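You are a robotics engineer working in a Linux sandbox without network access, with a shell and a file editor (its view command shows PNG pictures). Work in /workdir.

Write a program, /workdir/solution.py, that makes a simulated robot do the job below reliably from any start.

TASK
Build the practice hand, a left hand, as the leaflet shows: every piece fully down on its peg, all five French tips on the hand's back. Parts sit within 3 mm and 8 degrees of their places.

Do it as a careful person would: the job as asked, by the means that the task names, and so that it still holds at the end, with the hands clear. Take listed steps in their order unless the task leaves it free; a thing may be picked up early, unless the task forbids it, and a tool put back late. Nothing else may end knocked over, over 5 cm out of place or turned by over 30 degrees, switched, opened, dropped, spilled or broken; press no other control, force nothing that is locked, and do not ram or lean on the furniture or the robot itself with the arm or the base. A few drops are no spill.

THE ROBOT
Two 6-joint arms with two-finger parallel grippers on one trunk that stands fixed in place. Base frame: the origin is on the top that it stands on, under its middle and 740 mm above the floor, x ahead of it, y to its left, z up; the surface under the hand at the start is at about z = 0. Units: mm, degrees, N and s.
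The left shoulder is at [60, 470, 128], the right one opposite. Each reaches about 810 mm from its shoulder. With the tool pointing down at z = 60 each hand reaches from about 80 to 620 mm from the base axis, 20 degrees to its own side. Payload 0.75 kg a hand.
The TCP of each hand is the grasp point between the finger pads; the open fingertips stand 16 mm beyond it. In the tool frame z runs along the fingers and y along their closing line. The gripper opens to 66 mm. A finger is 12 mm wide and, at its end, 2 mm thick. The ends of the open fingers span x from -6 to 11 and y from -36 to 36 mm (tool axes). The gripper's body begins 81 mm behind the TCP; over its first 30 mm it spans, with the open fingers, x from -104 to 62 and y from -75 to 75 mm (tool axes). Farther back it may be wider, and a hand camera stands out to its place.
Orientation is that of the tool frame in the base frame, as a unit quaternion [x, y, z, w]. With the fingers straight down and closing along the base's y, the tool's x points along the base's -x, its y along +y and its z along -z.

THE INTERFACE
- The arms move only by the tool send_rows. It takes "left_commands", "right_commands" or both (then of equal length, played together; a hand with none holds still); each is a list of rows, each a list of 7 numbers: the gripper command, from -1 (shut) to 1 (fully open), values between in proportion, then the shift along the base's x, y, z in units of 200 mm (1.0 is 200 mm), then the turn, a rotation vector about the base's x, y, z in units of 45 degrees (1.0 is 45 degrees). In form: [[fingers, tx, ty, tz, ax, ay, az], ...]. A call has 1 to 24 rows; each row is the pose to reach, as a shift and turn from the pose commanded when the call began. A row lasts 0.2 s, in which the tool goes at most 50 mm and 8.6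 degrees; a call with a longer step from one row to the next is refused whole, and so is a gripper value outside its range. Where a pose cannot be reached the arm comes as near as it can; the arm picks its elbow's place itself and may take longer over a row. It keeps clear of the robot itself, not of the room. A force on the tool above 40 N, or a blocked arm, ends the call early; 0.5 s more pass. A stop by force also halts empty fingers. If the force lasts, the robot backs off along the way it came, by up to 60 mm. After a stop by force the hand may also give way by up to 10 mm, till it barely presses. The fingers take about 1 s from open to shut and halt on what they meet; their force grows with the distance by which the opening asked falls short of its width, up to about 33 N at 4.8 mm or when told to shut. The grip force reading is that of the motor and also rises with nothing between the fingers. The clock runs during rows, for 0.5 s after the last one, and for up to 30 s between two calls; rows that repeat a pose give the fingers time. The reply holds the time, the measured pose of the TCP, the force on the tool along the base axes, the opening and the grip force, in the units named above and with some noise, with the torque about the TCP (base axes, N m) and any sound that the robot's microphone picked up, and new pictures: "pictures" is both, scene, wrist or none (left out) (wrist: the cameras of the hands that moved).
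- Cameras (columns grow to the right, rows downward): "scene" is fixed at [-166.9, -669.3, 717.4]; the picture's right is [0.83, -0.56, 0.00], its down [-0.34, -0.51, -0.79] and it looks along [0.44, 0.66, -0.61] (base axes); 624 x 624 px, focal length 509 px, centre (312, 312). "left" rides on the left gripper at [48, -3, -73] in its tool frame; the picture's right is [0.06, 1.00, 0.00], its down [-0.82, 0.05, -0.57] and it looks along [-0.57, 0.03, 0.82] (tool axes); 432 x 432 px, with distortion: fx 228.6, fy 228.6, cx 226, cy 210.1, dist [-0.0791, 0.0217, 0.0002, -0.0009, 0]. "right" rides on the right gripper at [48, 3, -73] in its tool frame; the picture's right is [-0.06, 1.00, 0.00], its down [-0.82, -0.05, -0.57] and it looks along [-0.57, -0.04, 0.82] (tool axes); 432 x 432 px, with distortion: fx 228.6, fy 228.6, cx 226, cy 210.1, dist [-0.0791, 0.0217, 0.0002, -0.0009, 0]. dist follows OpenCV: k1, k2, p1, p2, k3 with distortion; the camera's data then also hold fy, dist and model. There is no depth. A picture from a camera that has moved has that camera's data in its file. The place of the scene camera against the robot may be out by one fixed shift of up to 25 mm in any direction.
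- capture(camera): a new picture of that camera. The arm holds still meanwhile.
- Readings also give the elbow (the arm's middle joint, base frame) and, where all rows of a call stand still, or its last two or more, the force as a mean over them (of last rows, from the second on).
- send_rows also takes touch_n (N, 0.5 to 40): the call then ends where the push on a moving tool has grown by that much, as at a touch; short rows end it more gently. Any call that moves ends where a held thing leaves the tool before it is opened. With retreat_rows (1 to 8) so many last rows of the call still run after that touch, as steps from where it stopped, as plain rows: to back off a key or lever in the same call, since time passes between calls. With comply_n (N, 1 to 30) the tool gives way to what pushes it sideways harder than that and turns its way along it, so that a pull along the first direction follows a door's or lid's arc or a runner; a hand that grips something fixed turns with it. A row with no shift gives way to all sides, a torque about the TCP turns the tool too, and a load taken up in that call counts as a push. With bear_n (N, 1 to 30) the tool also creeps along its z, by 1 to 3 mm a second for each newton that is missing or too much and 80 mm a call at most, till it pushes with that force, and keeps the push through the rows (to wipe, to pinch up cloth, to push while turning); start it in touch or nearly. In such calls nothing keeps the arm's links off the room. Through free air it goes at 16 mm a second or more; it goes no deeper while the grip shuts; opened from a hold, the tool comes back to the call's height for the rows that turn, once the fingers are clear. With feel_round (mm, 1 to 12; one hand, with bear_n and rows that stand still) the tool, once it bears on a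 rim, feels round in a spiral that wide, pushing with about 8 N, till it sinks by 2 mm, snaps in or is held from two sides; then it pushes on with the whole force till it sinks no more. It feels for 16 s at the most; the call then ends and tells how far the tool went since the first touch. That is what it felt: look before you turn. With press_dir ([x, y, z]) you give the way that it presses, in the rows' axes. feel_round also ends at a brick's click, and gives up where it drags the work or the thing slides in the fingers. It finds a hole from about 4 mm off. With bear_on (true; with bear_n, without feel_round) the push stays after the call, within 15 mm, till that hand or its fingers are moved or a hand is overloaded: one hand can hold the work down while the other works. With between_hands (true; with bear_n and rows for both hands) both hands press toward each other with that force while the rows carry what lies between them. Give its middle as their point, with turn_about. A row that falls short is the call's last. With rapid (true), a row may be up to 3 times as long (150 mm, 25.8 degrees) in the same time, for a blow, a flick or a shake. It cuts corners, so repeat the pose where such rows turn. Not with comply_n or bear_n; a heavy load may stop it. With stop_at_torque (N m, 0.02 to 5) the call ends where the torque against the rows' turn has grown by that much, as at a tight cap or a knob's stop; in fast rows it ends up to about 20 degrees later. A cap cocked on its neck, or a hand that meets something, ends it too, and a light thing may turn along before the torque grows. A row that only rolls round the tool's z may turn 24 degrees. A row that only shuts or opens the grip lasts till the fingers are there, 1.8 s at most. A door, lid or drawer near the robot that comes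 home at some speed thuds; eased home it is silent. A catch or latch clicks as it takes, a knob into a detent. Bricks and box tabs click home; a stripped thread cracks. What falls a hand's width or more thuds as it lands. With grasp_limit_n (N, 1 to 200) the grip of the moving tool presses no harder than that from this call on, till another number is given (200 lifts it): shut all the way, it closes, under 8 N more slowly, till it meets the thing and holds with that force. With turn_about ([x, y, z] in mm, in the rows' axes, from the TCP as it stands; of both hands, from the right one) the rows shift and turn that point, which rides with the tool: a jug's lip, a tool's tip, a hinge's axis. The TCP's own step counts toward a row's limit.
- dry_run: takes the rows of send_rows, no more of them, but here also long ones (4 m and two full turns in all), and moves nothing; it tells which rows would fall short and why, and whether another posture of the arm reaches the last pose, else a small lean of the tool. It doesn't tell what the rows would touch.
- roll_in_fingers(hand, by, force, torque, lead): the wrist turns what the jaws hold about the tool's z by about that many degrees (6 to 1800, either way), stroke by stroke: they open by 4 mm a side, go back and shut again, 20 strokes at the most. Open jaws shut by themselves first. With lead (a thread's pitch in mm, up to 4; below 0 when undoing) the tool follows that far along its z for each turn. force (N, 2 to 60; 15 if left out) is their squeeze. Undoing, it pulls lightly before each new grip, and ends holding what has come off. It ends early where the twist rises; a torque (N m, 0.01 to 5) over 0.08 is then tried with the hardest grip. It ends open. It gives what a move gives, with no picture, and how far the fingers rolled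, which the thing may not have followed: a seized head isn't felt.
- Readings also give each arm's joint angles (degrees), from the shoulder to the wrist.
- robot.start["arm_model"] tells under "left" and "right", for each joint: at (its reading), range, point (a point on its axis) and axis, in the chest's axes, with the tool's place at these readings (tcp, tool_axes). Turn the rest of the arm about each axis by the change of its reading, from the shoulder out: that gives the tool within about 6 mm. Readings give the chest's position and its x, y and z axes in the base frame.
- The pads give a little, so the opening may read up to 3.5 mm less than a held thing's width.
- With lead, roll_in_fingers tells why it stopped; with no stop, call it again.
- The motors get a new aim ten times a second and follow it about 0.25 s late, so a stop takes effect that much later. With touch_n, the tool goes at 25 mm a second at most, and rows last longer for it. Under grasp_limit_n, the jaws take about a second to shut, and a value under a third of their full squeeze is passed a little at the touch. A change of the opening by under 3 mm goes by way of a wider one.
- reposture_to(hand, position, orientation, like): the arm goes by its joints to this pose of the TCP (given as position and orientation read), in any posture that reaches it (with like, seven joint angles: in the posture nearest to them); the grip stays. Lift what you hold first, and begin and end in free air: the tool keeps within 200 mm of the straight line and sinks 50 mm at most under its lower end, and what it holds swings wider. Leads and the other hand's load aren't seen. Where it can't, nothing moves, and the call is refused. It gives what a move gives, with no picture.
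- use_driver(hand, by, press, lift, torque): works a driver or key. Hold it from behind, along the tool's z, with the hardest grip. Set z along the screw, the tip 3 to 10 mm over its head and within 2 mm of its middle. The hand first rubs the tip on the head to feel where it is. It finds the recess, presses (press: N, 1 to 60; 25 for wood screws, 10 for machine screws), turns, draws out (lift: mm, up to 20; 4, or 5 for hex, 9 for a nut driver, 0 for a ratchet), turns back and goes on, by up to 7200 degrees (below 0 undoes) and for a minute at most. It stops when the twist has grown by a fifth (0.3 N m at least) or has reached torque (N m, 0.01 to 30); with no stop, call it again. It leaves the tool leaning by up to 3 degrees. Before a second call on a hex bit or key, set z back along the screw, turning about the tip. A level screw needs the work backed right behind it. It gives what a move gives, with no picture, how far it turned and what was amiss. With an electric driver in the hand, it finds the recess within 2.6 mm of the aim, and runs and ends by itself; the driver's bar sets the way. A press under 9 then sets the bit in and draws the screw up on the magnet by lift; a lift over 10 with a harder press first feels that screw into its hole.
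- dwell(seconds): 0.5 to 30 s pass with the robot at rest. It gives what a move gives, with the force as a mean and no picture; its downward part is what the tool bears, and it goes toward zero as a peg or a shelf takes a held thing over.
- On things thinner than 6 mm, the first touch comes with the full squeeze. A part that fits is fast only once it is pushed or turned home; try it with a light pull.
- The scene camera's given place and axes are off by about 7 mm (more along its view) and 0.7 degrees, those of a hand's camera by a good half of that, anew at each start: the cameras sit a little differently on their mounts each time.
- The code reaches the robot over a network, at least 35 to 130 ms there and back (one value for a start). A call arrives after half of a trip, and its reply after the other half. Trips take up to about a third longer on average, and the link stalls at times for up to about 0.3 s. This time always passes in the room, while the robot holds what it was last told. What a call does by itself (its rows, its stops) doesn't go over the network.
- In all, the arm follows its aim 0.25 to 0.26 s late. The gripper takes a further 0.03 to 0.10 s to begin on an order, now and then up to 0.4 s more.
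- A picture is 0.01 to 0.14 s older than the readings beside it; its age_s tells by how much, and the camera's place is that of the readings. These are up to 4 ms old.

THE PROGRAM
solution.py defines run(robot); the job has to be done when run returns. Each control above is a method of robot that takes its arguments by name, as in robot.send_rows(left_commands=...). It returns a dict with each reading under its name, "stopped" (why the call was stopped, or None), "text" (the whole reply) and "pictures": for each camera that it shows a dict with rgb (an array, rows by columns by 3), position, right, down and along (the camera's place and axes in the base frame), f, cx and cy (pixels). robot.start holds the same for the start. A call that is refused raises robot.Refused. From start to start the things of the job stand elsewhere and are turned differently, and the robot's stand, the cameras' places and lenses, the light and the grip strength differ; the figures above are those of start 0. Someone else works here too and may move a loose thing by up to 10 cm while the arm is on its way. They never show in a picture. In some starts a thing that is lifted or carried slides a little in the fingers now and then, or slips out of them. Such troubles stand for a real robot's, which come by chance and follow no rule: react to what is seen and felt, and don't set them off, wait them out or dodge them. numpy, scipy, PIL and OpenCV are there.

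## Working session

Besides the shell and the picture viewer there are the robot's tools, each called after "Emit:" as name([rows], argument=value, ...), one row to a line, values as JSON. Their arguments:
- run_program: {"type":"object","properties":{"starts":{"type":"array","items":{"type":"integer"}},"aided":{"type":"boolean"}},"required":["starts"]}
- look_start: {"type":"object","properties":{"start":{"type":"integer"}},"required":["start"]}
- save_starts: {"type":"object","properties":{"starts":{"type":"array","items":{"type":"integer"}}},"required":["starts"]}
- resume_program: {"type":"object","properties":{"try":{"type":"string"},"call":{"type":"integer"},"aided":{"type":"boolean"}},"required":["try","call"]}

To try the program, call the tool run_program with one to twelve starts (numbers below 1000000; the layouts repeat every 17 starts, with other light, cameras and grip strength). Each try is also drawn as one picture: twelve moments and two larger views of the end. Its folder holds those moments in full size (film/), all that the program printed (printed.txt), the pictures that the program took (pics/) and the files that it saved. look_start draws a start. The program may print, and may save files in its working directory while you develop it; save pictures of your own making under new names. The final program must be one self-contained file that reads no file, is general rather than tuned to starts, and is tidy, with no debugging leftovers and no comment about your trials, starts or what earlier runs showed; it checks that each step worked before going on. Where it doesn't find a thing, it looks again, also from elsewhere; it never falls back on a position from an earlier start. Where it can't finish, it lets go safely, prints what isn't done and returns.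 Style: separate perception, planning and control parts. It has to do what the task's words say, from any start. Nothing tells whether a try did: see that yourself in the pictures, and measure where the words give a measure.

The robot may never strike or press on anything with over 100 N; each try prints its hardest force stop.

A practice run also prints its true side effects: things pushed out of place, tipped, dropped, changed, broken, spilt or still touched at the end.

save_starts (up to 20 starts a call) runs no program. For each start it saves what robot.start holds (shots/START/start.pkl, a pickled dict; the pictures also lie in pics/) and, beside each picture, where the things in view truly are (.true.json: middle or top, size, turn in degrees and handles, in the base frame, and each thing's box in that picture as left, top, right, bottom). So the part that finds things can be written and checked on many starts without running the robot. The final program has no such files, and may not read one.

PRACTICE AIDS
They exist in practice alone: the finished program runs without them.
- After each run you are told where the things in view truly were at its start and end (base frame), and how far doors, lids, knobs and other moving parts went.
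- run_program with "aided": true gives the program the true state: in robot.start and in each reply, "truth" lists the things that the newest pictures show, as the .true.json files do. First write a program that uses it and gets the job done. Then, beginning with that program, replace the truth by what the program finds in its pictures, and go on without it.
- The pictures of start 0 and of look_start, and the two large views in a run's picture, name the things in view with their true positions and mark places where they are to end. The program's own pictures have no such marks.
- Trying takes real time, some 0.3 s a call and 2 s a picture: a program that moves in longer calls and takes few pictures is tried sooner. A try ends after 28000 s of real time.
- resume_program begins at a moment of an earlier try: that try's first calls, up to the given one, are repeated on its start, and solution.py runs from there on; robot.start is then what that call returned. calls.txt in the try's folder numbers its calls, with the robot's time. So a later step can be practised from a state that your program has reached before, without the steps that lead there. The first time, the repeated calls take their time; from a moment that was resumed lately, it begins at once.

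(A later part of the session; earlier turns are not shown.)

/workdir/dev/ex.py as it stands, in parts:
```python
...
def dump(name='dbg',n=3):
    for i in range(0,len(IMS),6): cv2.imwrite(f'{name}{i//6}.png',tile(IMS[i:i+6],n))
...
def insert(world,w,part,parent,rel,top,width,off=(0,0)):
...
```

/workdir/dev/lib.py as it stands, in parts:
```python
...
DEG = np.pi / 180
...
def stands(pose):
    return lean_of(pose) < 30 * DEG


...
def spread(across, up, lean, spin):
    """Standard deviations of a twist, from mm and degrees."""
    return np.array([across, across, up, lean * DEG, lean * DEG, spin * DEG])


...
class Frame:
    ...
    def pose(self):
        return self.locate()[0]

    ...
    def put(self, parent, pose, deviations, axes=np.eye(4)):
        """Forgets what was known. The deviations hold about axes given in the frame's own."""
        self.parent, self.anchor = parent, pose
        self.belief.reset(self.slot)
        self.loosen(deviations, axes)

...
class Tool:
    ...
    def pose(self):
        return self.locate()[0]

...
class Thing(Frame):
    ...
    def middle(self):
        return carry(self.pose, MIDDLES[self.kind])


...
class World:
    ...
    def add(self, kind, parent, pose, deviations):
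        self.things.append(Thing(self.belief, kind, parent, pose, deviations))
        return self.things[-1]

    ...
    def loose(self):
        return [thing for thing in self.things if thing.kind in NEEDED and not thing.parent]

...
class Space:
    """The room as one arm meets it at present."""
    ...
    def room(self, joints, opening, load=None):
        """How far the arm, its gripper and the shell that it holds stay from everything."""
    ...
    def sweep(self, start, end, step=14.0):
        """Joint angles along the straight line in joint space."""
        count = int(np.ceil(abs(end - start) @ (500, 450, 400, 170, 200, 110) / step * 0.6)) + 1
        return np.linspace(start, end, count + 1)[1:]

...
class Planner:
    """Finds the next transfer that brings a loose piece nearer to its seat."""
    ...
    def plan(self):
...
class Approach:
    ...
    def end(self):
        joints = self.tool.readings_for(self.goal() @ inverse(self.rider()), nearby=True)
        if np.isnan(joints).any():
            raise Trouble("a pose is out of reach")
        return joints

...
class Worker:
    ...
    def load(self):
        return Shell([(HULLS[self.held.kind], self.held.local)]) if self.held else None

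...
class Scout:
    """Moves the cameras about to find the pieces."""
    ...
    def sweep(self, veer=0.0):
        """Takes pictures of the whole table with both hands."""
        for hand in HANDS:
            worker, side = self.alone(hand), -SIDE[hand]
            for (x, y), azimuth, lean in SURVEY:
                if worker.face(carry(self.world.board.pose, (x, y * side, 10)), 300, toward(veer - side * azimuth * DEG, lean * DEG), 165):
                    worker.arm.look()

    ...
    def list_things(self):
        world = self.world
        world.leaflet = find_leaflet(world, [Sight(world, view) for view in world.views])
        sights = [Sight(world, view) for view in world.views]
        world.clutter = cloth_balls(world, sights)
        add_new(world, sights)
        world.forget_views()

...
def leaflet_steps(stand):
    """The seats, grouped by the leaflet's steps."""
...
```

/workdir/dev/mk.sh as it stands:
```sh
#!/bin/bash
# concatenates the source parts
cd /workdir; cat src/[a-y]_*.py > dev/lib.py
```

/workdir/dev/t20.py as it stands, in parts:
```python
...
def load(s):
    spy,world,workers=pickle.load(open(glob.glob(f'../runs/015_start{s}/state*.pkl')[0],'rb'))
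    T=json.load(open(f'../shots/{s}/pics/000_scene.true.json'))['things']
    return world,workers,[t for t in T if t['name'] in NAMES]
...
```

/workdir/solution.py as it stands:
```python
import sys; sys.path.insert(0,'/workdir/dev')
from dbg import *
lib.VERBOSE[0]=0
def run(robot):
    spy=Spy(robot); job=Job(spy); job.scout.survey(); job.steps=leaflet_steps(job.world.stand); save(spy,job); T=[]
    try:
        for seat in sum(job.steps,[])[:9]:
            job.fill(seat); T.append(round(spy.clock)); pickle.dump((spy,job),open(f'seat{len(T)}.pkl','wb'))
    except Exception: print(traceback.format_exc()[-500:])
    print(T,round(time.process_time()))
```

```bash
cd /workdir; cat src/m_moves.py src/n_scout.py src/p_job.py dev/dbg.py dev/summ.py
```

```text
class Lost(Trouble):
    """A piece is not where it was believed to be."""


class Worker:
    """One arm that finds its way round the room and handles pieces."""

    def __init__(self, robot, world, hand):
        self.world, self.hand, self.tool, self.arm = world, hand, world.tools[hand], Arm(robot, world, hand)
        self.home = joints_for(hand, shift(270, -420 * SIDE[hand], 290) @ facing(0, 0))

    @property
    def held(self):
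        return next((thing for thing in self.world.things if thing.parent is self.tool), None)

    def load(self):
        return Shell([(HULLS[self.held.kind], self.held.local)]) if self.held else None

    def expect(self, stopped):
        if stopped:
            raise Trouble(f"the {self.hand} arm was stopped: {stopped}")

    def travel(self, joints, space=None):
        """Goes there if there is a free way."""
        if abs(joints - self.arm.joints).max() < 2.5 * DEG:
            return True
        space = space or Space(self.world, self.hand)
        opening = max(self.arm.opening, self.arm.asked)
        for margin, widening in ((22, 0.15), (14, 0.07), (10, 0.02)):
            path = space.route(self.arm.joints, joints, opening, self.load(), margin, widening)
            if path is not None:
                self.expect(self.arm.follow(space.paced(self.arm.joints, path, opening, self.load())))
                return True
        return False

    def go(self, joints):
        if not in_range(joints) or not self.travel(joints):
            log("    no way", (self.arm.joints / DEG).round(), (joints / DEG).round(), [Space(self.world, self.hand).room(q, self.arm.asked, self.load()) for q in (self.arm.joints, joints)])  #dbg
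            raise Trouble(f"the {self.hand} arm finds no way")

    def line_up(self, approach, height):
        """Turns the tool till the approach will end square to its goal."""
        for _ in range(2):
            log(f"    askew {approach.askew() / DEG:.1f}", tw(approach.offset()), level=2)  #dbg
            if approach.askew() > 1.8 * DEG:
                self.expect(self.arm.follow([approach.entry(height)], pace=12))

    def park(self):
        if not self.travel(self.home):
            raise Trouble(f"the {self.hand} arm finds no way home")

    def face(self, target, distance, wish, lowest=0.0, room=15.0):
        """Goes to where the camera sees a point, if it can."""
        space = Space(self.world, self.hand)
        if self.held is None:
            self.arm.asked = OPEN
        postures = viewpoints(self.world, space, np.array(target), distance, wish, lowest, room)
        return any(self.travel(joints, space) for joints in itertools.islice(postures, 3))

    def observe(self, piece, stages, helper=None):
        """Looks, corrects the belief and tells how well the piece's outline was found."""
        views = [worker.arm.look() for worker in (self, helper) if worker]
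        self.world.check(views, stages)
        self.world.forget_views()
        keep(views)  #dbg
        log("      seen", *[f"{agreement([view], piece):.2f}" for view in views], level=2)  #dbg
        return agreement(views, piece)

    def take(self, piece, transfer):
        """Grips a loose piece and lifts it."""
        grasp, grip = transfer.grasp, shift(*PAD) @ turn(0, np.pi)
        planned = transfer.start.pose @ grasp.pose @ grip
        spot = carry(grasp.pose, PAD)

        def goal():
            return make_pose(planned[:3, :3], carry(piece.pose, spot))
        self.arm.asked = transfer.openings[0]
        approach = Approach(self.arm, lambda: grip, goal)
        self.go(approach.entry(BACK))
        piece.loosen(spread(1, 0, 0, 1))
        if self.observe(piece, MEDIUM) < 0.4:
            raise Lost(f"the {piece.kind} is no longer there")
        approach.close_in(12, 2, 4)
        if self.observe(piece, FINE) < 0.4:
            raise Lost(f"the {piece.kind} is no longer there")
        if not approach.close_in(0, 1.0) and np.linalg.norm(approach.offset()[:3]) > 3:
            raise Trouble(f"the jaws did not get round the {piece.kind}")
        log("    grasp", tw(approach.offset()))  #dbg
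        self.arm.fingers(0)
        log(f"    width {self.arm.opening} of {grasp.width:.1f}")  #dbg
        if not -7 < self.arm.opening - grasp.width < 4:
            raise Lost(f"the jaws did not close on the {piece.kind}")
        piece.put(self.tool, inverse(self.tool.pose) @ piece.pose, spread(1, 1, 2, 4), shift(*spot))
        self.observe(piece, FINE)
        self.expect(self.arm.glide(shift(z=25) @ self.tool.pose))
        self.check_hold(piece)
        log("    in hand", tw(twist_of(piece.local @ inverse(inverse(grasp.pose)))))  #dbg

    def check_hold(self, piece):
        """Measures anew how the piece sits in the jaws."""
        pivot = inverse(piece.local) @ shift(*PAD)
        piece.loosen(np.array([1.5, 0.2, 1.5, 1.5 * DEG, 4 * DEG, 1.5 * DEG]), pivot)
        if self.arm.opening < 3 or self.observe(piece, MEDIUM) < 0.35:
            raise Lost(f"the {piece.kind} is no longer in the jaws")

    def let_go(self, opening):
        self.arm.fingers(opening)

    def lift(self, height):
        """Raises the held piece along its own axis."""
        if height:
            self.arm.glide(self.held.pose @ shift(z=height) @ inverse(self.held.local), pace=6)

    def back_off(self):
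        self.expect(self.arm.glide(self.tool.pose @ shift(z=-BACK)))

    def put_down(self, piece, transfer):
        """Sets the held piece on a free spot."""
        approach = Approach(self.arm, lambda: piece.local, lambda: transfer.end.pose)
        self.go(approach.entry(25))
        self.check_hold(piece)
        self.line_up(approach, 25)
        approach.close_in(2, 2.5)
        approach.press(4)
        log("    down", tw(approach.offset()))  #dbg
        pose = make_pose(transfer.end.pose[:3, :3], np.r_[piece.pose[:2, 3], transfer.end.pose[2, 3]])
        self.let_go(transfer.openings[1])
        piece.put(None, pose, spread(2, 0.3, 0.5, 4))
        self.back_off()

    def fit_on(self, piece, transfer, seat, helper):
        """Pushes the held piece down on its seat, while the other arm's camera watches from the side."""
        place = seat.place @ turn(2, np.pi * (gap_between(seat.pose, transfer.end.pose)[1] > 90 * DEG))
        approach = Approach(self.arm, lambda: piece.local, lambda: seat.parent.pose @ place)
        high = seat.depth + 27
        self.go(approach.entry(high) if seat.rise <= high + 1 else self.tool.readings_for(transfer.end.above @ inverse(piece.local)))
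        self.check_hold(piece)
        if seat.rise > high + 1:
            self.expect(self.arm.glide(self.tool.pose_at(approach.entry(high)), touch_n=12))
        self.line_up(approach, high)
        approach.close_in(seat.depth + 12, 1.5, 4)
        self.observe(piece, FINE)
        log("    own  ", tw(approach.offset()))  #dbg
        mouth = carry(seat.pose, (0, 0, seat.depth + 4))
        wish = unhidden(self.world, mouth, [piece, seat.parent], 70 * DEG, [unit(mouth - self.world.cameras[self.hand].pose[:3, 3])], self.hand)
        helper = helper if any(helper.face(mouth, distance, wish, 60, 25) for distance in (190, 240)) else None
        for aside in ((0, 0), (0, 0), (1.2, 0), (-1.2, 0), (0, 1.2), (0, -1.2)):
            piece.loosen(spread(0.3, 0.3, 1, 1))
            self.observe(piece, FINE, helper)
            log("    both ", tw(approach.offset()), bool(helper))  #dbg
            approach = Approach(self.arm, lambda: piece.local, lambda: seat.parent.pose @ place @ shift(*aside))
            approach.close_in(seat.depth + 3, 0.8)
            log("    near ", tw(approach.offset()), level=2)  #dbg
            self.observe(piece, FINE, helper)
            log("    seen ", tw(approach.offset()), level=2)  #dbg
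            approach.close_in(seat.depth + 1.5, 0.5)
            log("    gate ", tw(approach.offset()))  #dbg
            touched = approach.press(6)
            log("    felt ", tw(approach.offset()), touched)  #dbg
            piece.loosen(spread(0.5, 1.5, 2, 2))
            self.observe(piece, FINE, helper)
            log("    seen ", tw(approach.offset()))  #dbg
            if approach.offset()[2] < 2:
                break
            approach.inch((0, 0, seat.depth + 12 - approach.offset()[2]), 30)
        else:
            raise Trouble(f"the {piece.kind} does not go on")
        self.let_go(transfer.openings[1])
        piece.put(seat.parent, seat.place, spread(0.5, 1, 1.2, 3))
        self.back_off()
        self.observe(piece, FINE, helper)
        log("    left ", tw(twist_of(inverse(seat.place) @ piece.local)))  #dbg


SURVEY = (((100, 270), 90, 8), ((-150, 270), 150, 14), ((-150, 90), 130, 24), ((-130, -20), 60, 30), ((0, 110), 90, 5),
          ((60, -10), 90, 30), ((170, 120), 20, 28), ((180, 300), 20, 26), ((40, 400), -30, 14), ((-70, 400), 60, 6),
          ((-20, 200), 80, 30))


class Scout:
    """Moves the cameras about to find the pieces."""

    def __init__(self, robot, world, workers):
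        self.robot, self.world, self.workers, self.sweeps = robot, world, workers, 0

    def alone(self, hand):
        """The worker of one hand, once the other has gone out of its way."""
        for worker in self.workers.values():
            if worker.hand != hand:
                worker.park()
        return self.workers[hand]

    def sweep(self, veer=0.0):
        """Takes pictures of the whole table with both hands."""
        for hand in HANDS:
            worker, side = self.alone(hand), -SIDE[hand]
            for (x, y), azimuth, lean in SURVEY:
                if worker.face(carry(self.world.board.pose, (x, y * side, 10)), 300, toward(veer - side * azimuth * DEG, lean * DEG), 165):
                    worker.arm.look()

    def survey(self):
        """Finds the board, fits the cameras to it and finds everything else."""
        world = self.world
        find_board(world, world.view("scene", self.robot.start["pictures"]["scene"]))
        world.forget_views()
        for worker in sorted(self.workers.values(), key=lambda worker: -abs(worker.tool.pose[1, 3])):
            worker.travel(worker.home)
        world.view("scene", self.robot.capture(camera="scene")["pictures"]["scene"])
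        self.sweep()
        for name, camera in world.cameras.items():
            world.balance[name][:] = white_balance([view.picture.image for view in world.views if view.camera is camera])
        world.check(world.views, COARSE)
        self.list_things()

    def list_things(self):
        world = self.world
        world.leaflet = find_leaflet(world, [Sight(world, view) for view in world.views])
        sights = [Sight(world, view) for view in world.views]
        world.clutter = cloth_balls(world, sights)
        add_new(world, sights)
        world.forget_views()

    def look_round(self, place, distance, count, without=()):
        """Views of a place from different sides."""
        world, ways = self.world, []
        tallest = max([50] + [carry(piece.pose, CORNERS[piece.kind])[:, 2].max() for piece in world.loose()])
        for hand in sorted(HANDS, key=lambda hand: np.linalg.norm((SHOULDER[hand] - place)[:2]) + 1000 * (place[1] * SIDE[hand] > 120)):
            while len(ways) < count:
                worker = self.alone(hand)
                if not worker.face(place, distance + tallest - 50, unhidden(world, place, without, 38 * DEG, ways), tallest + 25):
                    break
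                ways.append(unit(place - worker.arm.look().pose[:3, 3]))
        return world.views

    def take_stock(self, place, reach):
        """Brings the list of loose pieces near a place in line with the views. Returns those that are new."""
        world, views = self.world, self.world.views
        world.check(views, MEDIUM)
        sights = [Sight(world, view) for view in views]
        drop_missing(world, sights)
        added = add_new(world, sights, views, place, reach) if views else []
        world.check(views, FINE)
        keep(views)  #dbg
        world.forget_views()
        return added

    def inspect(self, piece):
        """Looks closely at a loose piece. Returns what is found in its place, if anything."""
        place = piece.middle
        self.look_round(place, 180, 2, [piece])
        self.world.remove(piece)
        near = [found for found in self.take_stock(place, 125) if np.linalg.norm(found.middle - place) < 25]
        for found in near:
            found.inspected, found.failures = True, piece.failures
        return near[0] if near else None

    def search(self, place):
        """Looks for a piece that went astray near a place."""
        place = np.r_[place[:2], 10]
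        self.look_round(place, 300, 3)
        return self.take_stock(place, 220)

    def search_everywhere(self):
        """Looks over the whole table again, from other sides."""
        self.sweeps += 1
        self.sweep(self.sweeps * 70 * DEG)
        self.world.check(self.world.views, MEDIUM)
        sights = [Sight(self.world, view) for view in self.world.views]
        drop_missing(self.world, sights)
        add_new(self.world, sights)
        self.world.forget_views()


# ========================================================================================= the job


class Seat:
    """The place of a piece on the one below it, which is given by its seat."""

    def __init__(self, name, kind, below, place, depth, rise=38.0):
        self.name, self.kind, self.below, self.place, self.depth, self.rise = name, kind, below, place, depth, rise
        self.piece = None

    @property
    def parent(self):
        return self.below.piece

    @property
    def pose(self):
        return self.parent.pose @ self.place


def leaflet_steps(stand):
    """The seats, grouped by the leaflet's steps."""
    base, fingers = Seat("base", "stand", None, None, 0), ("little", "ring", "middle", "index")
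    base.piece = stand
    wrist = Seat("wrist piece", "wrist piece", base, shift(z=18), 18, 45)
    palm = Seat("palm", "palm", wrist, shift(z=44), 18, 45)
    thumb = Seat("thumb joint", "thumb joint", palm, THUMB_ROOT, 12)
    longs = [Seat(f"{name} finger's long joint", "long joint", palm, place, 11) for name, place in zip(fingers, KNUCKLES)]
    shorts = [Seat(f"{name} finger's short joint", "short joint", below, shift(z=36), 11) for name, below in zip(fingers, longs)]
    tips = [Seat(f"{name} fingertip", "fingertip", below, shift(z=21), 11) for name, below in zip(fingers, shorts)]
    return [[wrist], [Seat("cuff", "cuff", base, shift(z=17.8), 0, 85)], [palm], [thumb, *longs], shorts,
            [Seat("thumb tip", "thumb tip", thumb, shift(z=28), 12), *tips]]


class Job:
    def __init__(self, robot):
        self.world = World(robot.start)
        self.workers = {hand: Worker(robot, self.world, hand) for hand in HANDS}
        self.scout = Scout(robot, self.world, self.workers)

    def find(self, kind):
        """A loose piece of this kind, freshly looked at; or None."""
        world, scout = self.world, self.scout
        pieces = [piece for piece in world.loose() if piece.kind == kind]
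        if not pieces:
            doubtful = [piece for piece in world.loose() if not piece.inspected]
            if doubtful:
                scout.inspect(min(doubtful, key=lambda piece: stands(piece.pose)))
            else:
                scout.search_everywhere()
            return None
        piece = min(pieces, key=lambda piece: (piece.failures, not stands(piece.pose), not piece.inspected))
        place, found = piece.middle, scout.inspect(piece)
        if found is None and len(world.things) < sum(NEEDED.values()) + 2:
            scout.search(place)
        return found if found and found.kind == kind else None

    def advance(self, seat):
        """Brings a piece onto the seat, or a step nearer to it."""
        piece = self.find(seat.kind)
        transfer = piece and Planner(self.world, piece, seat.pose, seat.rise).plan()
        if piece:  #dbg
            log(seat.name, piece.middle.round(), stands(piece.pose), transfer and (transfer.hand, f"{transfer.cost:.1f}", transfer.end.seat))  #dbg
        if not transfer:
            if piece:
                piece.failures += 1
            return
        worker = self.scout.alone(transfer.hand)
        try:
            worker.take(piece, transfer)
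            if transfer.end.seat:
                worker.fit_on(piece, transfer, seat, next(other for other in self.workers.values() if other is not worker))
                seat.piece = piece
            else:
                worker.put_down(piece, transfer)
        except Trouble as trouble:
            print(f"{seat.name}: {trouble}")
            piece.failures += 1
            self.recover(worker, piece, transfer, seat, isinstance(trouble, Lost))

    def recover(self, worker, piece, transfer, seat, lost):
        """Frees the hand after a step that failed, and finds the piece again."""
        if worker.held and worker.arm.opening > 3:
            worker.lift(seat.rise if seat.parent and np.linalg.norm(piece.pose[:3, 3] - seat.pose[:3, 3]) < seat.rise else 0)
            refuge = Planner(self.world, piece, seat.pose, seat.rise).refuge(worker.hand, transfer.grasp)
            if refuge:
                return worker.put_down(piece, refuge)
        if lost or worker.held:
            place = piece.middle
            self.world.remove(piece)
            worker.let_go(transfer.openings[0])
            worker.back_off()
            self.scout.search(place)

    def fill(self, seat):
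        for _ in range(14):
            if seat.piece is None:
                self.advance(seat)
        if seat.piece is None:
            raise Trouble(f"the {seat.name} could not be put on")
import numpy as np, cv2, pickle
from lib import *
NAMES={'long finger joint':'long joint','short finger joint':'short joint','fingertip':'fingertip','thumb joint':'thumb joint','thumb tip':'thumb tip','wrist piece':'wrist piece','palm piece':'palm','gold cuff':'cuff'}
def overlay(view,scale=2,edges=None):
    pic=view.picture
    im=cv2.resize(pic.image[...,::-1],None,fx=scale,fy=scale,interpolation=cv2.INTER_CUBIC)
    for e in (view.edges if edges is None else edges).values():
        xy=e.points[:,:2]/e.points[:,2:]
        for a,b,w in zip((pic.pixels(xy)+.5)*scale-.5,(pic.pixels(xy+e.normals*e.offsets[:,None]*e.pixel)+.5)*scale-.5,e.quality):
            if w>.2: cv2.line(im,tuple(a.round().astype(int)),tuple(b.round().astype(int)),(0,0,255))
            cv2.circle(im,tuple(a.round().astype(int)),1 if scale>1.6 else 0,(0,255,0) if w>.2 else (255,0,0),-1)
    return im
def tile(ims,n):
    h=max(i.shape[0] for i in ims); w=max(i.shape[1] for i in ims)
    ims=[cv2.copyMakeBorder(i,0,h-i.shape[0],0,w-i.shape[1],0) for i in ims]
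    while len(ims)%n: ims.append(np.zeros_like(ims[0]))
    return np.vstack([np.hstack(ims[i:i+n]) for i in range(0,len(ims),n)])
def truth_pose(t):
    k=NAMES[t['name']]
    return k,shift(*t['centre'][:2],t['foot_top_z'][0])@turn(2,t['yaw']*DEG)@shift(-9.7 if k=='palm' else 0)
def tw(T): return (twist_of(T)/[1,1,1,DEG,DEG,DEG]).round(2)
np.set_printoptions(linewidth=200,suppress=True)
import copy, time
class Spy:
    """counts calls, so that a state can be saved for resume_program"""
    def __init__(s,robot,n=0): s.robot=robot; s.start=robot.start; s.n=n; s.Refused=robot.Refused; s.truth=robot.start.get('truth'); s.clock=robot.start.get('clock'); s.shots=[]
    def __getattr__(s,k):
        if k.startswith('__') or k=='robot': raise AttributeError(k)
        f=getattr(s.robot,k)
        def g(**a):
            s.n+=1; r=f(**a); s.truth=r.get('truth') or s.truth; s.clock=r.get('clock',s.clock); return r
        return g
    def __getstate__(s): return dict(n=s.n)
    def __setstate__(s,d): s.__dict__.update(d)
def _thing_get(s): return {k:v for k,v in s.__dict__.items() if k!='solids'}
def _thing_set(s,d): s.__dict__.update(d); s.solids=SHAPES[d['kind']]
Thing.__getstate__=_thing_get; Thing.__setstate__=_thing_set
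def _arm_get(s): return {k:({a:b for a,b in v.items() if a!='pictures'} if k=='reply' else v) for k,v in s.__dict__.items()}
Arm.__getstate__=_arm_get
def save(spy,*state): pickle.dump((spy,*state),open(f'state{spy.n}.pkl','wb')); print('saved state',spy.n)
def restore(robot,path):
    spy,*state=pickle.load(open(path,'rb')); spy.__init__(robot,spy.n); return (spy,*state)
import lib,traceback,os
COUNT=[0]
def _keep(views):
    COUNT[0]+=1
    if views: cv2.imwrite(f'v{COUNT[0]:03d}.jpg',tile([overlay(v,1.5) for v in views],min(3,len(views))))
lib.keep=_keep
def _log(*a,level=1):
    line=' '.join(map(str,a)); open('full.txt','a').write(f'[{COUNT[0]}] '+line+'\n')
    if level<=lib.VERBOSE[0]: print(f'[{COUNT[0]}]',line)
lib.log=_log
def from_survey(robot,path):
    spy,world,workers=restore(robot,path); world.leaflet=None
    job=Job.__new__(Job); job.world,job.workers=world,workers; job.scout=Scout(spy,world,workers)
    job.scout.list_things(); job.steps=leaflet_steps(world.stand); return spy,job
import sys,re
for f in sys.argv[1:]:
    out=[]; cur=None
    for l in open(f'/workdir/runs/{f}/full.txt'):
        n,l=l.split(' ',1); w=l.split()
        if not l.startswith(' ') and w[0]!='INCH': cur=[n+' '+re.sub(r"[\[\]'(),]|finger's ",'',' '.join(w)).replace('. ',' ')]; out.append(cur)
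        elif cur and w[0]=='gate': cur.append('g(%s)'%','.join(w[1:4]+w[6:7]))
        elif cur and w[0]=='felt': cur.append('f(%s)'%','.join(w[1:4]))
        elif cur and w[0]=='left': cur.append('L(%s)'%','.join(w[3:4]+w[6:7]))
        elif cur and w[0]=='down': cur.append('D(%s)'%','.join(w[1:6]))
        elif cur and w[0] in('no','gone:'): cur.append(' '.join(w))
    print(f); [print(' ',*c) for c in out]
```

```bash
cd /workdir; ls runs | tail -20; ls runs/021_start4 | head -30; python dev/summ.py 021_start4 021_start15 021_start6; df -h . | tail -1
```

```text
012_start4
013_start4
014_start4
015_start0
015_start1
015_start13
015_start14
015_start3
015_start4
015_start5
015_start7
015_start8
016_start4
017_start4
018_start4
019_start4
020_start4
021_start15
021_start4
021_start6
calls.txt
film
film.png
full.txt
pics
printed.txt
seat1.pkl
seat2.pkl
seat3.pkl
seat4.pkl
seat5.pkl
seat6.pkl
seat7.pkl
seat8.pkl
seat9.pkl
solution.py
state49.pkl
v001.jpg
v002.jpg
v003.jpg
v004.jpg
v005.jpg
v006.jpg
v007.jpg
v008.jpg
v009.jpg
v010.jpg
v011.jpg
v012.jpg
v013.jpg
021_start4
  [1] wrist piece 259 -62 30 True right 0.4 True g(-0.2,-0.2,20.5,1.0) f(-0.5,0.4,13.9) g(-0.3,0.1,19.2,1.1) f(-0.3,0.4,-0.3) L(-0.1,0.3)
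  [15] cuff  160 -216 11 True right 1.3 True g(-0.2,0.3,2.8,0.1) f(-0.7,0.8,0.5) L(0.0,-0.3)
  [26] palm  323 -197 51 True right 1.1 True g(-0.1,-0.4,18.7,0.8) f(0.1,0.6,-0.2) L(0.1,0.3)
  [37] thumb joint 277 57 23 True right 0.7 True g(0.4,0.5,14.0,0.5) f(0.3,1.3,-0.0) L(0.2,0.2)
  [48] little long joint  462 -119 26 True right 4.3 True g(-0.2,0.1,12.8,-0.4) f(0.4,0.5,0.3) L(0.2,0.2)
  [59] ring long joint 186 -81 26 True left 1.1 True g(-0.6,1.5,12.1,-0.5) f(-0.5,1.5,10.2) g(-1.5,-0.5,11.6,-0.5) f(-1.3,0.4,-0.1) L(-0.1,0.1)
  [73] middle long joint 362 278 27 True left 1.7 True g(0.2,0.4,12.2,1.9) f(-0.4,-0.9,10.6) g(-0.1,0.5,12.3,3.0) f(-0.0,0.0,9.4) g(0.4,-0.2,12.2,3.3) f(0.9,-0.1,11.1) g(0.0,0.5,13.2,4.7) f(0.8,0.3,4.7) g(-0.0,0.1,14.0,4.5) f(-0.1,-1.1,4.7) g(0.2,0.1,12.7,4.5) f(-1.9,-0.3,11.1) D(0.1,-1.2,-0.0,0.0,0.1)
  [99] middle long joint 205 356 21 True left 1.6 True g(0.3,-0.1,13.9,-1.4) f(0.6,0.7,-0.0) L(-0.2,-1.1)
  [110] index long joint 183 -80 26 True right 0.8 True g(-1.3,1.7,12.8,0.6) f(-1.5,2.1,-0.5) L(-0.3,-0.2)
  [121] little short joint 205 285 19 True left 0.9 True g(0.3,0.2,12.0,-0.0) f(2.2,1.1,11.1) g(0.5,0.2,13.2,-0.6) f(0.1,-0.0,12.7) g(-0.9,-2.1,12.7,-1.7) f(1.1,0.1,10.9) g(0.3,0.3,13.4,-1.6) f(-1.8,-0.1,1.2) L(0.0,-0.6)
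021_start15
  [1] wrist piece 156 -9 30 True left 0.6 True g(-0.8,0.2,20.8,-0.3) f(-0.8,0.2,8.4) g(-0.2,-0.1,19.9,-0.2) f(-0.8,-0.4,16.8) g(-0.1,-0.3,20.5,-0.6) f(0.7,-0.3,16.1) g(-0.4,0.1,20.9,-0.4) f(0.6,-0.2,13.1) g(-0.2,0.3,19.9,-0.6) f(-0.8,-1.5,1.4) L(-0.2,0.4)
  [24] cuff  206 -132 11 True right 0.9 True g(-0.1,0.3,2.9,0.5) f(0.5,-0.7,0.1) L(0.0,-0.3)
  [35] palm  318 -166 51 True right 0.6 True g(-0.1,0.4,18.7,0.2) f(-0.0,0.2,0.1) L(-0.1,-0.0)
  [46] thumb joint  83 -266 23 True right 0.5 True g(-0.4,-0.0,13.2,0.3) f(-0.7,-0.6,-0.1) L(0.1,1.0)
  [57] little long joint 187 249 26 True left 0.6 True g(0.3,-0.3,13.2,0.6) f(1.4,0.6,0.1) L(-0.0,-1.0)
  [68] ring long joint 312 179 26 True left 0.5 True g(0.2,0.4,13.7,0.4) f(0.1,0.3,1.8) L(-0.3,-0.3)
  [79] middle long joint 353 280 27 True left 0.6 True g(0.0,-0.4,12.3,-0.9) f(-1.4,-0.9,-0.3) L(-0.5,-1.5)
  [90] index long joint  89 342 26 True left 1.8 True g(0.0,-0.2,12.6,-0.7) f(2.3,0.3,10.1) g(0.2,0.1,13.0,-1.1) f(2.0,0.5,0.1) L(-0.0,-0.3)
  [104] little short joint 210 -62 19 True left 1.6 True g(-0.2,0.3,13.8,-1.1) f(-0.6,-0.2,-0.3) L(0.1,0.3)
021_start6
  [1] wrist piece  291 -147 30 True right 0.5 True g(-0.1,0.1,18.9,0.3) f(0.4,-0.2,0.6) L(-0.2,0.3)
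  [12] cuff  242 -242 11 True right 1.2 True g(-0.0,0.2,2.5,0.6) f(1.1,-0.8,0.1) L(-0.0,0.2)
/dev/vda        252G  2.5G   79G   3% /
```

View /workdir/start0/pics/000_scene.png

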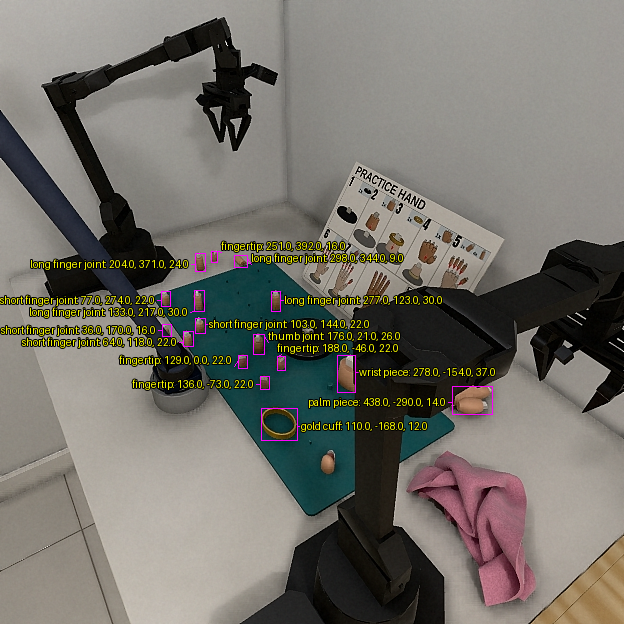

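```bash
cd /workdir; for r in 021_start4 021_start15 021_start6; do tail -3 runs/$r/printed.txt; wc -l runs/$r/calls.txt; ls runs/$r/pics | grep -c png; ls -l --time-style=full-iso runs/$r/solution.py runs/$r/state*.pkl runs/$r/seat*.pkl | awk '{print $7,$9}' | tr '\n' ' '; echo; done; nproc; free -m
```

```text
saved state 49
middle finger's long joint: the long joint does not go on
[198, 278, 364, 451, 530, 654, 920, 996, 1151] 95
717 runs/021_start4/calls.txt
245
03:24:11.391167028 runs/021_start4/seat1.pkl 03:26:18.419007124 runs/021_start4/seat2.pkl 03:28:52.487439863 runs/021_start4/seat3.pkl 03:31:16.321494123 runs/021_start4/seat4.pkl 03:33:24.361304906 runs/021_start4/seat5.pkl 03:36:51.826497503 runs/021_start4/seat6.pkl 03:44:47.544273694 runs/021_start4/seat7.pkl 03:46:56.511371573 runs/021_start4/seat8.pkl 03:51:47.533277678 runs/021_start4/seat9.pkl 03:19:21.770326880 runs/021_start4/solution.py 03:22:13.901908616 runs/021_start4/state49.pkl 
saved state 49
[224, 304, 381, 456, 525, 594, 682, 791, 884] 90
537 runs/021_start15/calls.txt
184
03:24:50.328363819 runs/021_start15/seat1.pkl 03:27:15.152223383 runs/021_start15/seat2.pkl 03:29:26.884229681 runs/021_start15/seat3.pkl 03:31:27.954419917 runs/021_start15/seat4.pkl 03:33:21.412240892 runs/021_start15/seat5.pkl 03:35:15.601760027 runs/021_start15/seat6.pkl 03:37:39.934881660 runs/021_start15/seat7.pkl 03:40:40.964261906 runs/021_start15/seat8.pkl 03:43:19.954420768 runs/021_start15/seat9.pkl 03:19:21.512073255 runs/021_start15/solution.py 03:21:55.936208122 runs/021_start15/state49.pkl 
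lib.Trouble: the left arm finds no way home

[184, 262] 35
139 runs/021_start6/calls.txt
58
03:23:54.674838289 runs/021_start6/seat1.pkl 03:25:52.509331246 runs/021_start6/seat2.pkl 03:19:20.152527919 runs/021_start6/solution.py 03:22:13.026023570 runs/021_start6/state50.pkl 
2
               total        used        free      shared  buff/cache   available
Mem:            3984         350        3579          13         278        3633
Swap:              0           0           0
```

```bash
cd /workdir; sed -n '/^\[59\] ring/,/^\[99\]/p' runs/021_start4/full.txt | grep -v INCH | cut -c1-90 | head -150
```

```text
[59] ring finger's long joint [186. -81.  26.] True ('left', '1.1', True)
[60]       seen 0.70
[60]       -1.15 0.37 25.3
[60]       -0.97 -2.08 15.5
[60]       0.97 -0.55 5.0
[60]       -0.04 -0.17 2.6
[61]       seen 0.67
[61]       0.09 -0.07 14.9
[61]       -0.49 0.70 5.2
[61]       -0.63 -0.72 2.7
[61]       0.31 0.10 0.3
[61]     grasp 0.3 0.1 0.3 -0.2 -0.1 -0.1
[61]     width 15.7 of 17.5
[62]       seen 0.63
[63]       seen 0.69
[63]     in hand -0.8 0.1 -1.0 0.7 -1.9 2.8
[64]       seen 0.64
[64]     askew 1.1 1.7 -2.8 38.4 -1.2 -0.3 -0.9
[64]     askew 1.1 1.7 -2.8 38.4 -1.2 -0.3 -0.9
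[64]       1.75 -2.77 15.4
[64]       2.42 -1.09 13.1
[64]       0.23 -3.02 10.0
[64]       0.65 -3.26 1.2
[64]       1.23 -0.17 0.8
[65]       seen 0.63
[65]     own   1.4 -0.1 23.7 -0.7 -1.4 -0.6
[66]       seen 0.61 0.86
[66]     both  1.1 0.6 24.0 -0.5 -1.1 -0.8 True
[66]       1.09 0.59 10.0
[66]       0.03 -0.16 8.4
[66]       0.16 -0.45 2.5
[66]       0.12 -0.73 1.0
[66]     near  0.1 -0.7 15.0 -0.7 -1.1 -0.4
[67]       seen 0.52 0.84
[67]     seen  0.0 -0.5 14.8 -0.6 -1.1 -0.4
[67]       0.00 -0.46 2.3
[67]       -0.44 -0.68 1.6
[67]       -0.53 -0.58 1.5
[67]       0.22 -0.08 -1.4
[67]       1.69 0.94 0.5
[67]       0.46 0.45 -0.3
[67]       0.46 0.45 -0.4
[67]       -0.64 0.31 -2.8
[67]       1.00 0.95 -2.9
[67]       1.20 -0.58 -0.9
[67]       0.60 -1.40 -0.3
[67]       0.89 -1.82 -0.3
[67]       0.22 -0.92 -0.3
[67]       0.12 -0.72 -0.3
[67]     gate  -0.6 1.5 12.1 -0.3 -1.2 -0.5
[67]     felt  -0.5 1.5 10.2 -0.3 -1.2 -0.5 True
[68]       seen 0.48 0.80
[68]     seen  -0.4 1.6 10.5 -0.5 -1.1 -1.1
[69]       seen 0.63 0.88
[69]     both  0.3 3.2 25.8 -0.1 -1.2 -1.5 True
[69]       0.31 3.16 11.8
[69]       -1.55 -0.15 9.4
[69]       -0.78 -0.51 3.3
[69]       0.12 -0.19 -2.4
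[69]       1.46 1.24 -1.9
[69]       -0.66 -0.62 -0.0
[69]       1.54 0.33 0.3
[69]       -0.54 0.47 0.3
[69]     near  -0.5 0.5 14.3 -0.1 -0.8 -0.9
[70]       seen 0.50 0.82
[70]     seen  -1.0 0.8 13.9 -0.2 -1.0 -0.8
[70]       -1.04 0.82 1.4
[70]       -0.78 1.03 -1.9
[70]       -0.32 1.27 -1.9
[70]       0.16 1.41 -2.1
[70]       0.58 1.69 -2.2
[70]     gate  -1.5 -0.5 11.6 -0.5 -0.8 -0.5
[70]     felt  -1.3 0.4 -0.1 -0.3 -1.1 -0.3 True
[71]       seen 0.46 0.89
[71]     seen  -1.0 0.0 0.1 -0.2 -1.0 -0.6
[72]       seen 0.76 0.80
[72]     left  -0.2 -0.1 -0.1 0.0 -0.5 0.1
[72]     long joint None 4 1505 0.75
[73] middle finger's long joint [362. 278.  27.] True ('left', '1.7', True)
[74]       seen 0.65
[74]       0.60 -0.05 22.4
[74]       0.62 -0.61 11.7
[74]       0.46 0.41 4.0
[75]       seen 0.64
[75]       0.61 0.48 16.2
[75]       0.26 0.11 7.1
[75]       -0.13 0.87 2.1
[75]       -0.34 -0.96 -0.5
[75]       -1.18 -0.12 -0.4
[75]       -0.01 -0.21 0.1
[75]     grasp -0.0 -0.2 0.1 -0.3 0.4 0.7
[75]     width 15.9 of 17.8
[76]       seen 0.48
[77]       seen 0.68
[77]     in hand -0.2 0.4 0.0 2.2 0.3 3.6
[78]       seen 0.75
[78]     askew 1.5 0.6 1.5 33.7 0.9 -0.6 0.1
[78]     askew 1.5 0.6 1.5 33.7 0.9 -0.6 0.1
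[78]       0.61 1.50 10.7
[78]       -0.84 0.52 6.9
[78]       -0.24 0.44 3.5
[79]       seen 0.71
[79]     own   -0.2 0.5 26.6 0.7 -0.2 0.6
[80]       seen 0.70 0.75
[80]     both  0.3 0.3 26.9 0.7 -0.2 1.5 True
[80]       0.34 0.31 12.9
[80]       -0.15 0.01 5.5
[80]       -0.85 -0.76 3.5
[80]       -0.35 -0.54 0.5
[80]     near  -0.3 -0.5 14.5 0.6 0.0 1.8
[81]       seen 0.56 0.78
[81]     seen  -0.2 -0.4 14.2 0.6 0.5 1.9
[81]       -0.19 -0.41 1.7
[81]       1.49 0.70 0.6
[81]       -0.04 -0.99 2.0
[81]       -0.27 -0.98 1.1
[81]       1.65 2.13 -1.4
[81]       -1.43 0.20 0.7
[81]       -0.33 1.19 -0.4
[81]       0.43 0.72 -0.6
[81]       0.22 0.43 -0.3
[81]     gate  0.2 0.4 12.2 0.7 0.4 1.9
[81]     felt  -0.4 -0.9 10.6 0.5 0.6 2.3 True
[82]       seen 0.60 0.79
[82]     seen  -0.2 -0.9 10.5 0.4 1.4 2.6
[83]       seen 0.61 0.85
[83]     both  0.4 0.1 22.0 0.3 1.3 2.8 True
[83]       0.37 0.06 8.0
[83]       1.28 -0.54 5.5
[83]       -1.26 -0.56 7.0
[83]       -1.05 0.38 2.9
[83]       -0.80 0.16 0.4
[83]       0.66 1.07 -1.0
[83]       0.75 1.28 -1.1
[83]       -0.56 0.49 -0.0
[83]     near  -0.6 0.5 14.0 0.1 1.4 2.9
[84]       seen 0.55 0.79
[84]     seen  -0.6 0.3 14.1 0.0 1.8 2.9
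[84]       -0.59 0.31 1.6
[84]       -1.01 -0.37 2.1
[84]       -0.51 0.02 1.2
[84]       0.59 0.46 -1.0
[84]       0.59 0.46 -1.1
[84]       0.80 0.45 -1.1
[84]       0.89 0.45 -1.2
[84]       -0.42 -0.75 -1.0
[84]       0.36 1.29 -1.8
[84]       -0.10 0.48 -0.2
[84]     gate  -0.1 0.5 12.3 0.3 1.7 3.0
[84]     felt  -0.0 0.0 9.4 0.2 1.7 3.2 True
```

```bash
cd /workdir; for r in runs/015_*; do ls -l --time-style=full-iso $r/solution.py $r/state*.pkl | awk '{printf "%s ", substr($7,1,8)}'; echo $r; done; sed -n '130,140p' runs/021_start4/calls.txt | cut -c1-250; grep -ci "click\|thud\|sound" runs/021_start4/calls.txt
```

```text
01:43:24 01:45:44 runs/015_start0
01:42:51 01:44:58 runs/015_start1
01:42:19 01:44:33 runs/015_start13
01:42:19 01:44:32 runs/015_start14
01:42:48 01:45:05 runs/015_start3
01:42:19 01:44:41 runs/015_start4
01:42:54 01:45:03 runs/015_start5
01:42:49 01:45:09 runs/015_start7
01:42:16 01:44:19 runs/015_start8
130 244.5 s send_rows
131 248.1 s send_rows
132 249.3 s send_rows
133 250.2 s send_rows
134 251.0 s send_rows
135 258.9 s send_rows
136 263.1 s send_rows
137 264.0 s send_rows
138 264.8 s send_rows
139 266.3 s send_rows
140 267.4 s send_rows
0
```

```bash
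cd /workdir; bash dev/mk.sh; cat > dev/t29.py <<'E'
import sys; sys.path.insert(0,'/workdir/dev')
from dbg import *
spy,job=pickle.load(open('/workdir/runs/021_start6/seat2.pkl','rb'))
w=job.world
for h,k in job.workers.items():
    sp=Space(w,h); print(h,(k.arm.joints/DEG).round(),k.tool.pose[:3,3].round(),sp.room(k.arm.joints,66),(k.home/DEG).round(),sp.room(k.home,66))
k=job.workers['left']; sp=Space(w,'left')
print([round(sp.room(q,66)) for q in sp.sweep(k.arm.joints,k.home,25)])
print(w.board.pose[:3,3])
E
cd dev; OMP_NUM_THREADS=1 python t29.py; head -20 ../runs/021_start6/printed.txt
```

```text
left [  86.    6.  136. -114.   47.  144.] [220.  80. 105.] 32.638954162597656 [ 13. -26. 103.  -0. 103.  13.] 33.32125304630142
right [ 57.  34.  68.   4.  75. -36.] [330. -18.  82.] 10.81718635559082 [ 13. -26. 103.  -0. 103.  13.] 55.0
[19, 27, 28, 19, 9, 8, -1, 0, -10, -1, 6, 16, 27, 35, 39, 42, 39, 37, 34, 32, 30, 27, 25, 24, 22, 21, 19, 18, 17, 16, 16, 15, 15, 15, 15, 16, 16, 17, 18, 19, 21, 22, 24, 26, 28, 31, 33]
[270.47719258 -11.42190154   0.        ]
saved state 50
               ~~~~~~~~~~~~~^^^^^^^
  File "/workdir/dev/lib.py", line 1930, in inspect
    self.look_round(place, 180, 2, [piece])
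    ~~~~~~~~~~~~~~~^^^^^^^^^^^^^^^^^^^^^^^^
  File "/workdir/dev/lib.py", line 1909, in look_round
    worker = self.alone(hand)
  File "/workdir/dev/lib.py", line 1870, in alone
    worker.park()
    ~~~~~~~~~~~^^
  File "/workdir/dev/lib.py", line 1730, in park
    raise Trouble(f"the {self.hand} arm finds no way home")
lib.Trouble: the left arm finds no way home

[184, 262] 35
```

```bash
cd /workdir; cat dev/t18.py dev/t22.py; python - <<'E'
import json,glob
for s in range(17):
    T={}
    for f in glob.glob(f'/workdir/shots/{s}/pics/*.true.json'):
        d=json.load(open(f)); d=d if isinstance(d,list) else d.get('things',d)
        for t in d: T[tuple(t['centre'])]=t
    if s==0: print(list(T.values())[0])
    print(s,[(t['name'][:7],[round(v) for v in t['centre']]) for t in T.values() if t['foot_top_z'][1]-t['foot_top_z'][0] < {'lon':40,'sho':28,'fin':27,'thu':30,'wri':55,'pal':80,'gol':0}[t['name'][:3]] or (t['name'][:3]=='gol' and t['foot_top_z'][1]-t['foot_top_z'][0]>13)])
E
```

```text
from dbg import *
import json,sys
def layout(s):
    st=pickle.load(open(f'../shots/{s}/start.pkl','rb')); W=World(st)
    v=W.view('scene',st['pictures']['scene']); find_board(W,v); W.forget_views()
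    T=json.load(open(f'../shots/{s}/pics/000_scene.true.json'))['things']
    for t in T:
        if t['name'] not in NAMES: continue
        k,P=truth_pose(t)
        if t['centre'][2]<15 and k!='cuff':
            c=carry(inverse(W.board.pose),t['centre']); out=np.argmax(abs(c[:2])-np.array(BOARD_SIZE)/2); a=out*90*DEG+(c[out]<0)*np.pi
            P=shift(*t['centre'])@turn(2,a)@turn(1,np.pi/2)@turn(2,np.pi/2)@shift(-9.7 if k=='palm' else 0,0,-t['size'][2]/2)
            P[2,3]-=carry(P,CLOUDS[k])[:,2].min()
        elif k=='cuff': P[2,3]=6
        W.add(k,None,P,spread(1,0,0,1))
    if not any(t.kind=='thumb tip' for t in W.things): W.add('thumb tip',None,W.board.pose@shift(-110,-290,6),spread(1,0,0,1))
    return W
def seats(W):
    S=[('wrist piece',0,shift(z=18)),('cuff',0,shift(z=17.8)),('palm',1,shift(z=44)),('thumb joint',3,THUMB_ROOT)]+[('long joint',3,k) for k in KNUCKLES]
    return S+[('short joint',5+n,shift(z=36)) for n in range(4)]+[('thumb tip',4,shift(z=28))]+[('fingertip',9+n,shift(z=21)) for n in range(4)]
if __name__=='__main__':
  for s in map(int,sys.argv[1:]):
    W=layout(s); built=[W.stand]; t0=time.time(); line=[]
    for kind,par,rel in seats(W):
        c=[t for t in W.things if t.kind==kind and t.parent is None]
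        if not c: built.append(W.add(kind,built[par],rel,spread(1,0,0,1))); continue
        piece=c[0]; txt=kind[:7]+('' if stands(piece.pose) else '(ly)')+':'
        for i in range(4):
            p=Planner(W,piece,built[par].pose@rel,{'cuff':85,'wrist piece':45,'palm':45}.get(kind,38)).plan()
            if not p: txt+='NONE%s'%piece.pose[:2,3].round(); break
            txt+=f'{p.hand[0]}{p.cost:.1f}>'
            if p.end.seat: break
            piece.put(None,p.end.pose,spread(1,0,0,1))
        line.append(txt); piece.put(built[par],rel,spread(1,0,0,1)); built.append(piece)
    print(s,round(time.time()-t0),' '.join(line))
from dbg import *
from t20 import load
import sys
for s in map(int,sys.argv[1:]):
    world,workers,T=load(s); t0=time.time(); world.leaflet=None
    world.leaflet=find_leaflet(world,[Sight(world,v) for v in world.views])
    S=[Sight(world,v) for v in world.views]
    world.clutter=cloth_balls(world,S); A=add_new(world,S); out=[]
    for p in A:
        c=carry(p.pose,(CORNERS[p.kind].min(0)+CORNERS[p.kind].max(0))/2)
        t=min(T,key=lambda t:np.linalg.norm(c[:2]-t['centre'][:2]))
        if NAMES[t['name']]!=p.kind: out.append((p.kind,NAMES[t['name']],round(np.linalg.norm(c[:2]-t['centre'][:2]))))
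    print(s,len(A),out,tw(inverse(world.board.pose)@world.leaflet)[:2],round(time.time()-t0))
{'name': 'wrist piece', 'centre': [278.0, -154.0, 37.0], 'size': [56.0, 42.0, 62.0], 'yaw': 104.0, 'tilt': 0, 'foot_top_z': [6.0, 68.0]}
0 [('palm pi', [438, -290, 14]), ('long fi', [298, 344, 9])]
1 [('short f', [451, 352, 8])]
2 []
3 [('fingert', [34, 181, 8]), ('short f', [31, 255, 8]), ('fingert', [247, 336, 8])]
4 []
5 [('gold cu', [58, -240, 12]), ('long fi', [208, 344, 9])]
6 []
7 [('short f', [142, 349, 8]), ('fingert', [20, 201, 7])]
8 [('fingert', [496, 304, 8]), ('fingert', [138, 182, 8])]
9 [('long fi', [345, 347, 9])]
10 [('gold cu', [49, -137, 11]), ('long fi', [220, 345, 9])]
11 [('gold cu', [48, -117, 10]), ('long fi', [351, 394, 9])]
12 [('gold cu', [36, -237, 9])]
13 [('thumb j', [131, 122, 11])]
14 [('short f', [34, 181, 8]), ('fingert', [155, 336, 8]), ('short f', [30, -108, 8])]
15 []
16 [('gold cu', [153, -246, 11])]
```

```bash
cd /workdir/dev; cat t20.py | head -12; cat > t30.py <<'E'
from dbg import *
import sys,glob,os
def surveyed(s):
    f=f'/workdir/dev/cache/world{s}.pkl'
    if not os.path.exists(f):
        spy,world,workers=pickle.load(open(glob.glob(f'../runs/015_start{s}/state*.pkl')[0],'rb')); world.leaflet=None
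        Scout(None,world,workers).list_things(); os.makedirs('cache',exist_ok=True); pickle.dump(world,open(f,'wb'))
    return pickle.load(open(f,'rb'))
if __name__=='__main__':
  for s in map(int,sys.argv[1:]):
    W=surveyed(s); t0=time.time(); line=[]
    for seat in sum(leaflet_steps(W.stand),[]):
        c=sorted([t for t in W.loose() if t.kind==seat.kind],key=lambda t:not stands(t.pose))
        if not c: seat.piece=W.add(seat.kind,seat.parent,seat.place,spread(1,0,0,1)); continue
        piece=c[0]; txt=seat.kind[:7]+('' if stands(piece.pose) else '(ly %s %s)'%(piece.middle[:2].round(),piece.pose[:2,2].round(1)))+':'
        for i in range(4):
            p=Planner(W,piece,seat.pose,seat.rise).plan()
            if not p: txt+='NONE%s'%piece.pose[:2,3].round(); break
            txt+=f'{p.hand[0]}{p.cost:.1f}'+('' if p.end.seat else 'U' if stands(p.end.pose) else 'L')
            if p.end.seat: break
            piece.put(None,p.end.pose,spread(1,0,0,1))
        line.append(txt); piece.put(seat.parent,seat.place,spread(1,0,0,1)); seat.piece=piece
    print(s,round(time.time()-t0),' '.join(line),flush=True)
E
export OMP_NUM_THREADS=1; (python t30.py 0 1 3 5 > /tmp/a.txt &  python t30.py 7 8 13 14 > /tmp/b.txt; wait); cat /tmp/a.txt /tmp/b.txt
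```

```text
from dbg import *
import sys,glob,json
def load(s):
    spy,world,workers=pickle.load(open(glob.glob(f'../runs/015_start{s}/state*.pkl')[0],'rb'))
    T=json.load(open(f'../shots/{s}/pics/000_scene.true.json'))['things']
    return world,workers,[t for t in T if t['name'] in NAMES]
if __name__=='__main__':
  for s in map(int,sys.argv[1:]):
    world,workers,T=load(s); t0=time.time()
    S=[Sight(world,v) for v in world.views]
    P=patches(S,[SKIN,GOLD],60); print(s,'patches',[len(p)*9 for p in P],round(time.time()-t0,1))
    for p in P:
0 6 wrist p:r0.4 cuff:r1.8 palm(ly [ 437. -289.] [1. 0.]):NONE[ 392. -280.] thumb j:r1.2 long jo:l0.5 long jo:l0.8 long jo:l1.1 long jo(ly [302. 341.] [0. 1.]):l2.8Ur0.5 short j:l1.4 short j:l0.5 short j:l1.0 short j:l1.5 thumb t:r0.9 fingert:l1.2 fingert:l0.7 fingert:r0.8 fingert:l2.5
1 1 wrist p:r0.4 cuff:r1.3 palm:r1.0 thumb j:r0.8 long jo:l0.8 long jo:l0.5 long jo:l0.6 long jo:r0.7 short j:l0.6 short j:l0.8 short j:l1.0 short j(ly [445. 354.] [1. 0.]):l3.9 thumb t:r1.9 fingert:l0.6 fingert:l0.7 fingert:l1.3 fingert:l1.6
3 5 wrist p:r0.3 cuff:NONE[ 162. -314.] palm:r0.8 thumb j:r2.2 long jo:l1.1 long jo:l0.5 long jo:l1.2 long jo:l1.5 short j:l0.5 short j:l0.8 short j:r0.3 thumb t:r1.0 fingert:l1.4 fingert:l0.7 fingert(ly [ 42. 180.] [-1.   0.1]):l2.3Ul1.3 fingert(ly [ 39. 253.] [-1.  -0.1]):l2.4Ur0.4
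5 3 wrist p:r0.2 cuff:NONE[  50. -242.] palm:r0.6 thumb j:r0.7 long jo:l0.4 long jo:l0.7 long jo:l1.1 long jo(ly [198. 339.] [-0.  1.]):l0.9Ll3.0 short j:l0.7 short j:r1.1 short j:r0.4 short j:l1.4 thumb t:r0.8 fingert:r1.4 fingert:r3.2 fingert:r1.3 fingert:r2.3
7 3 wrist p:r0.2 cuff:r0.9 palm:r0.8 thumb j:r1.9 long jo:l2.1 long jo:r0.4 long jo:l1.1 long jo:r0.5 short j:l0.6 short j:l0.7 short j:l1.0 short j(ly [146. 348.] [-0.1  1. ]):NONE[147. 335.] thumb t:r0.9 fingert:l0.7 fingert:l0.5 fingert:r2.0 fingert(ly [ 26. 202.] [-0.8 -0.5]):l3.2
8 6 wrist p:l0.2 cuff:r2.3 palm:r1.3 thumb j:r0.9 long jo:l0.7 long jo:l0.8 long jo:l1.1 long jo:l1.8 short j:l0.6 short j:l1.1 short j:l1.3 short j:l2.6 thumb t:r0.9 fingert:l0.5 fingert:l0.9 fingert(ly [141. 181.] [-1.   0.1]):l2.5Ul1.7 fingert(ly [492. 304.] [ 1.  -0.2]):l0.1Ll2.0Ur0.9
13 3 wrist p:r0.5 cuff:r1.0 palm:r1.1 long jo:l0.7 long jo:r0.8 long jo:l1.7 long jo:l2.2 short j:l2.1 short j:l0.7 short j:r1.1 short j:l2.2 thumb t:r1.0 fingert:r2.2 fingert:l1.4 fingert:l1.9Ur0.8 fingert:l0.6Ur0.5
14 7 wrist p:r0.6 cuff:r0.8 palm:r0.3 thumb j:r1.1 long jo:l0.6 long jo:l0.7 long jo:l1.3 long jo:l1.6 short j:l0.6 short j:l0.3 short j(ly [  32. -107.] [-1.   0.1]):NONE[  44. -109.] thumb t:r1.0 fingert:l0.4 fingert:NONE[362. -17.] fingert:r1.4 fingert(ly [ 36. 180.] [-1.   0.1]):l2.7Ur0.8
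```

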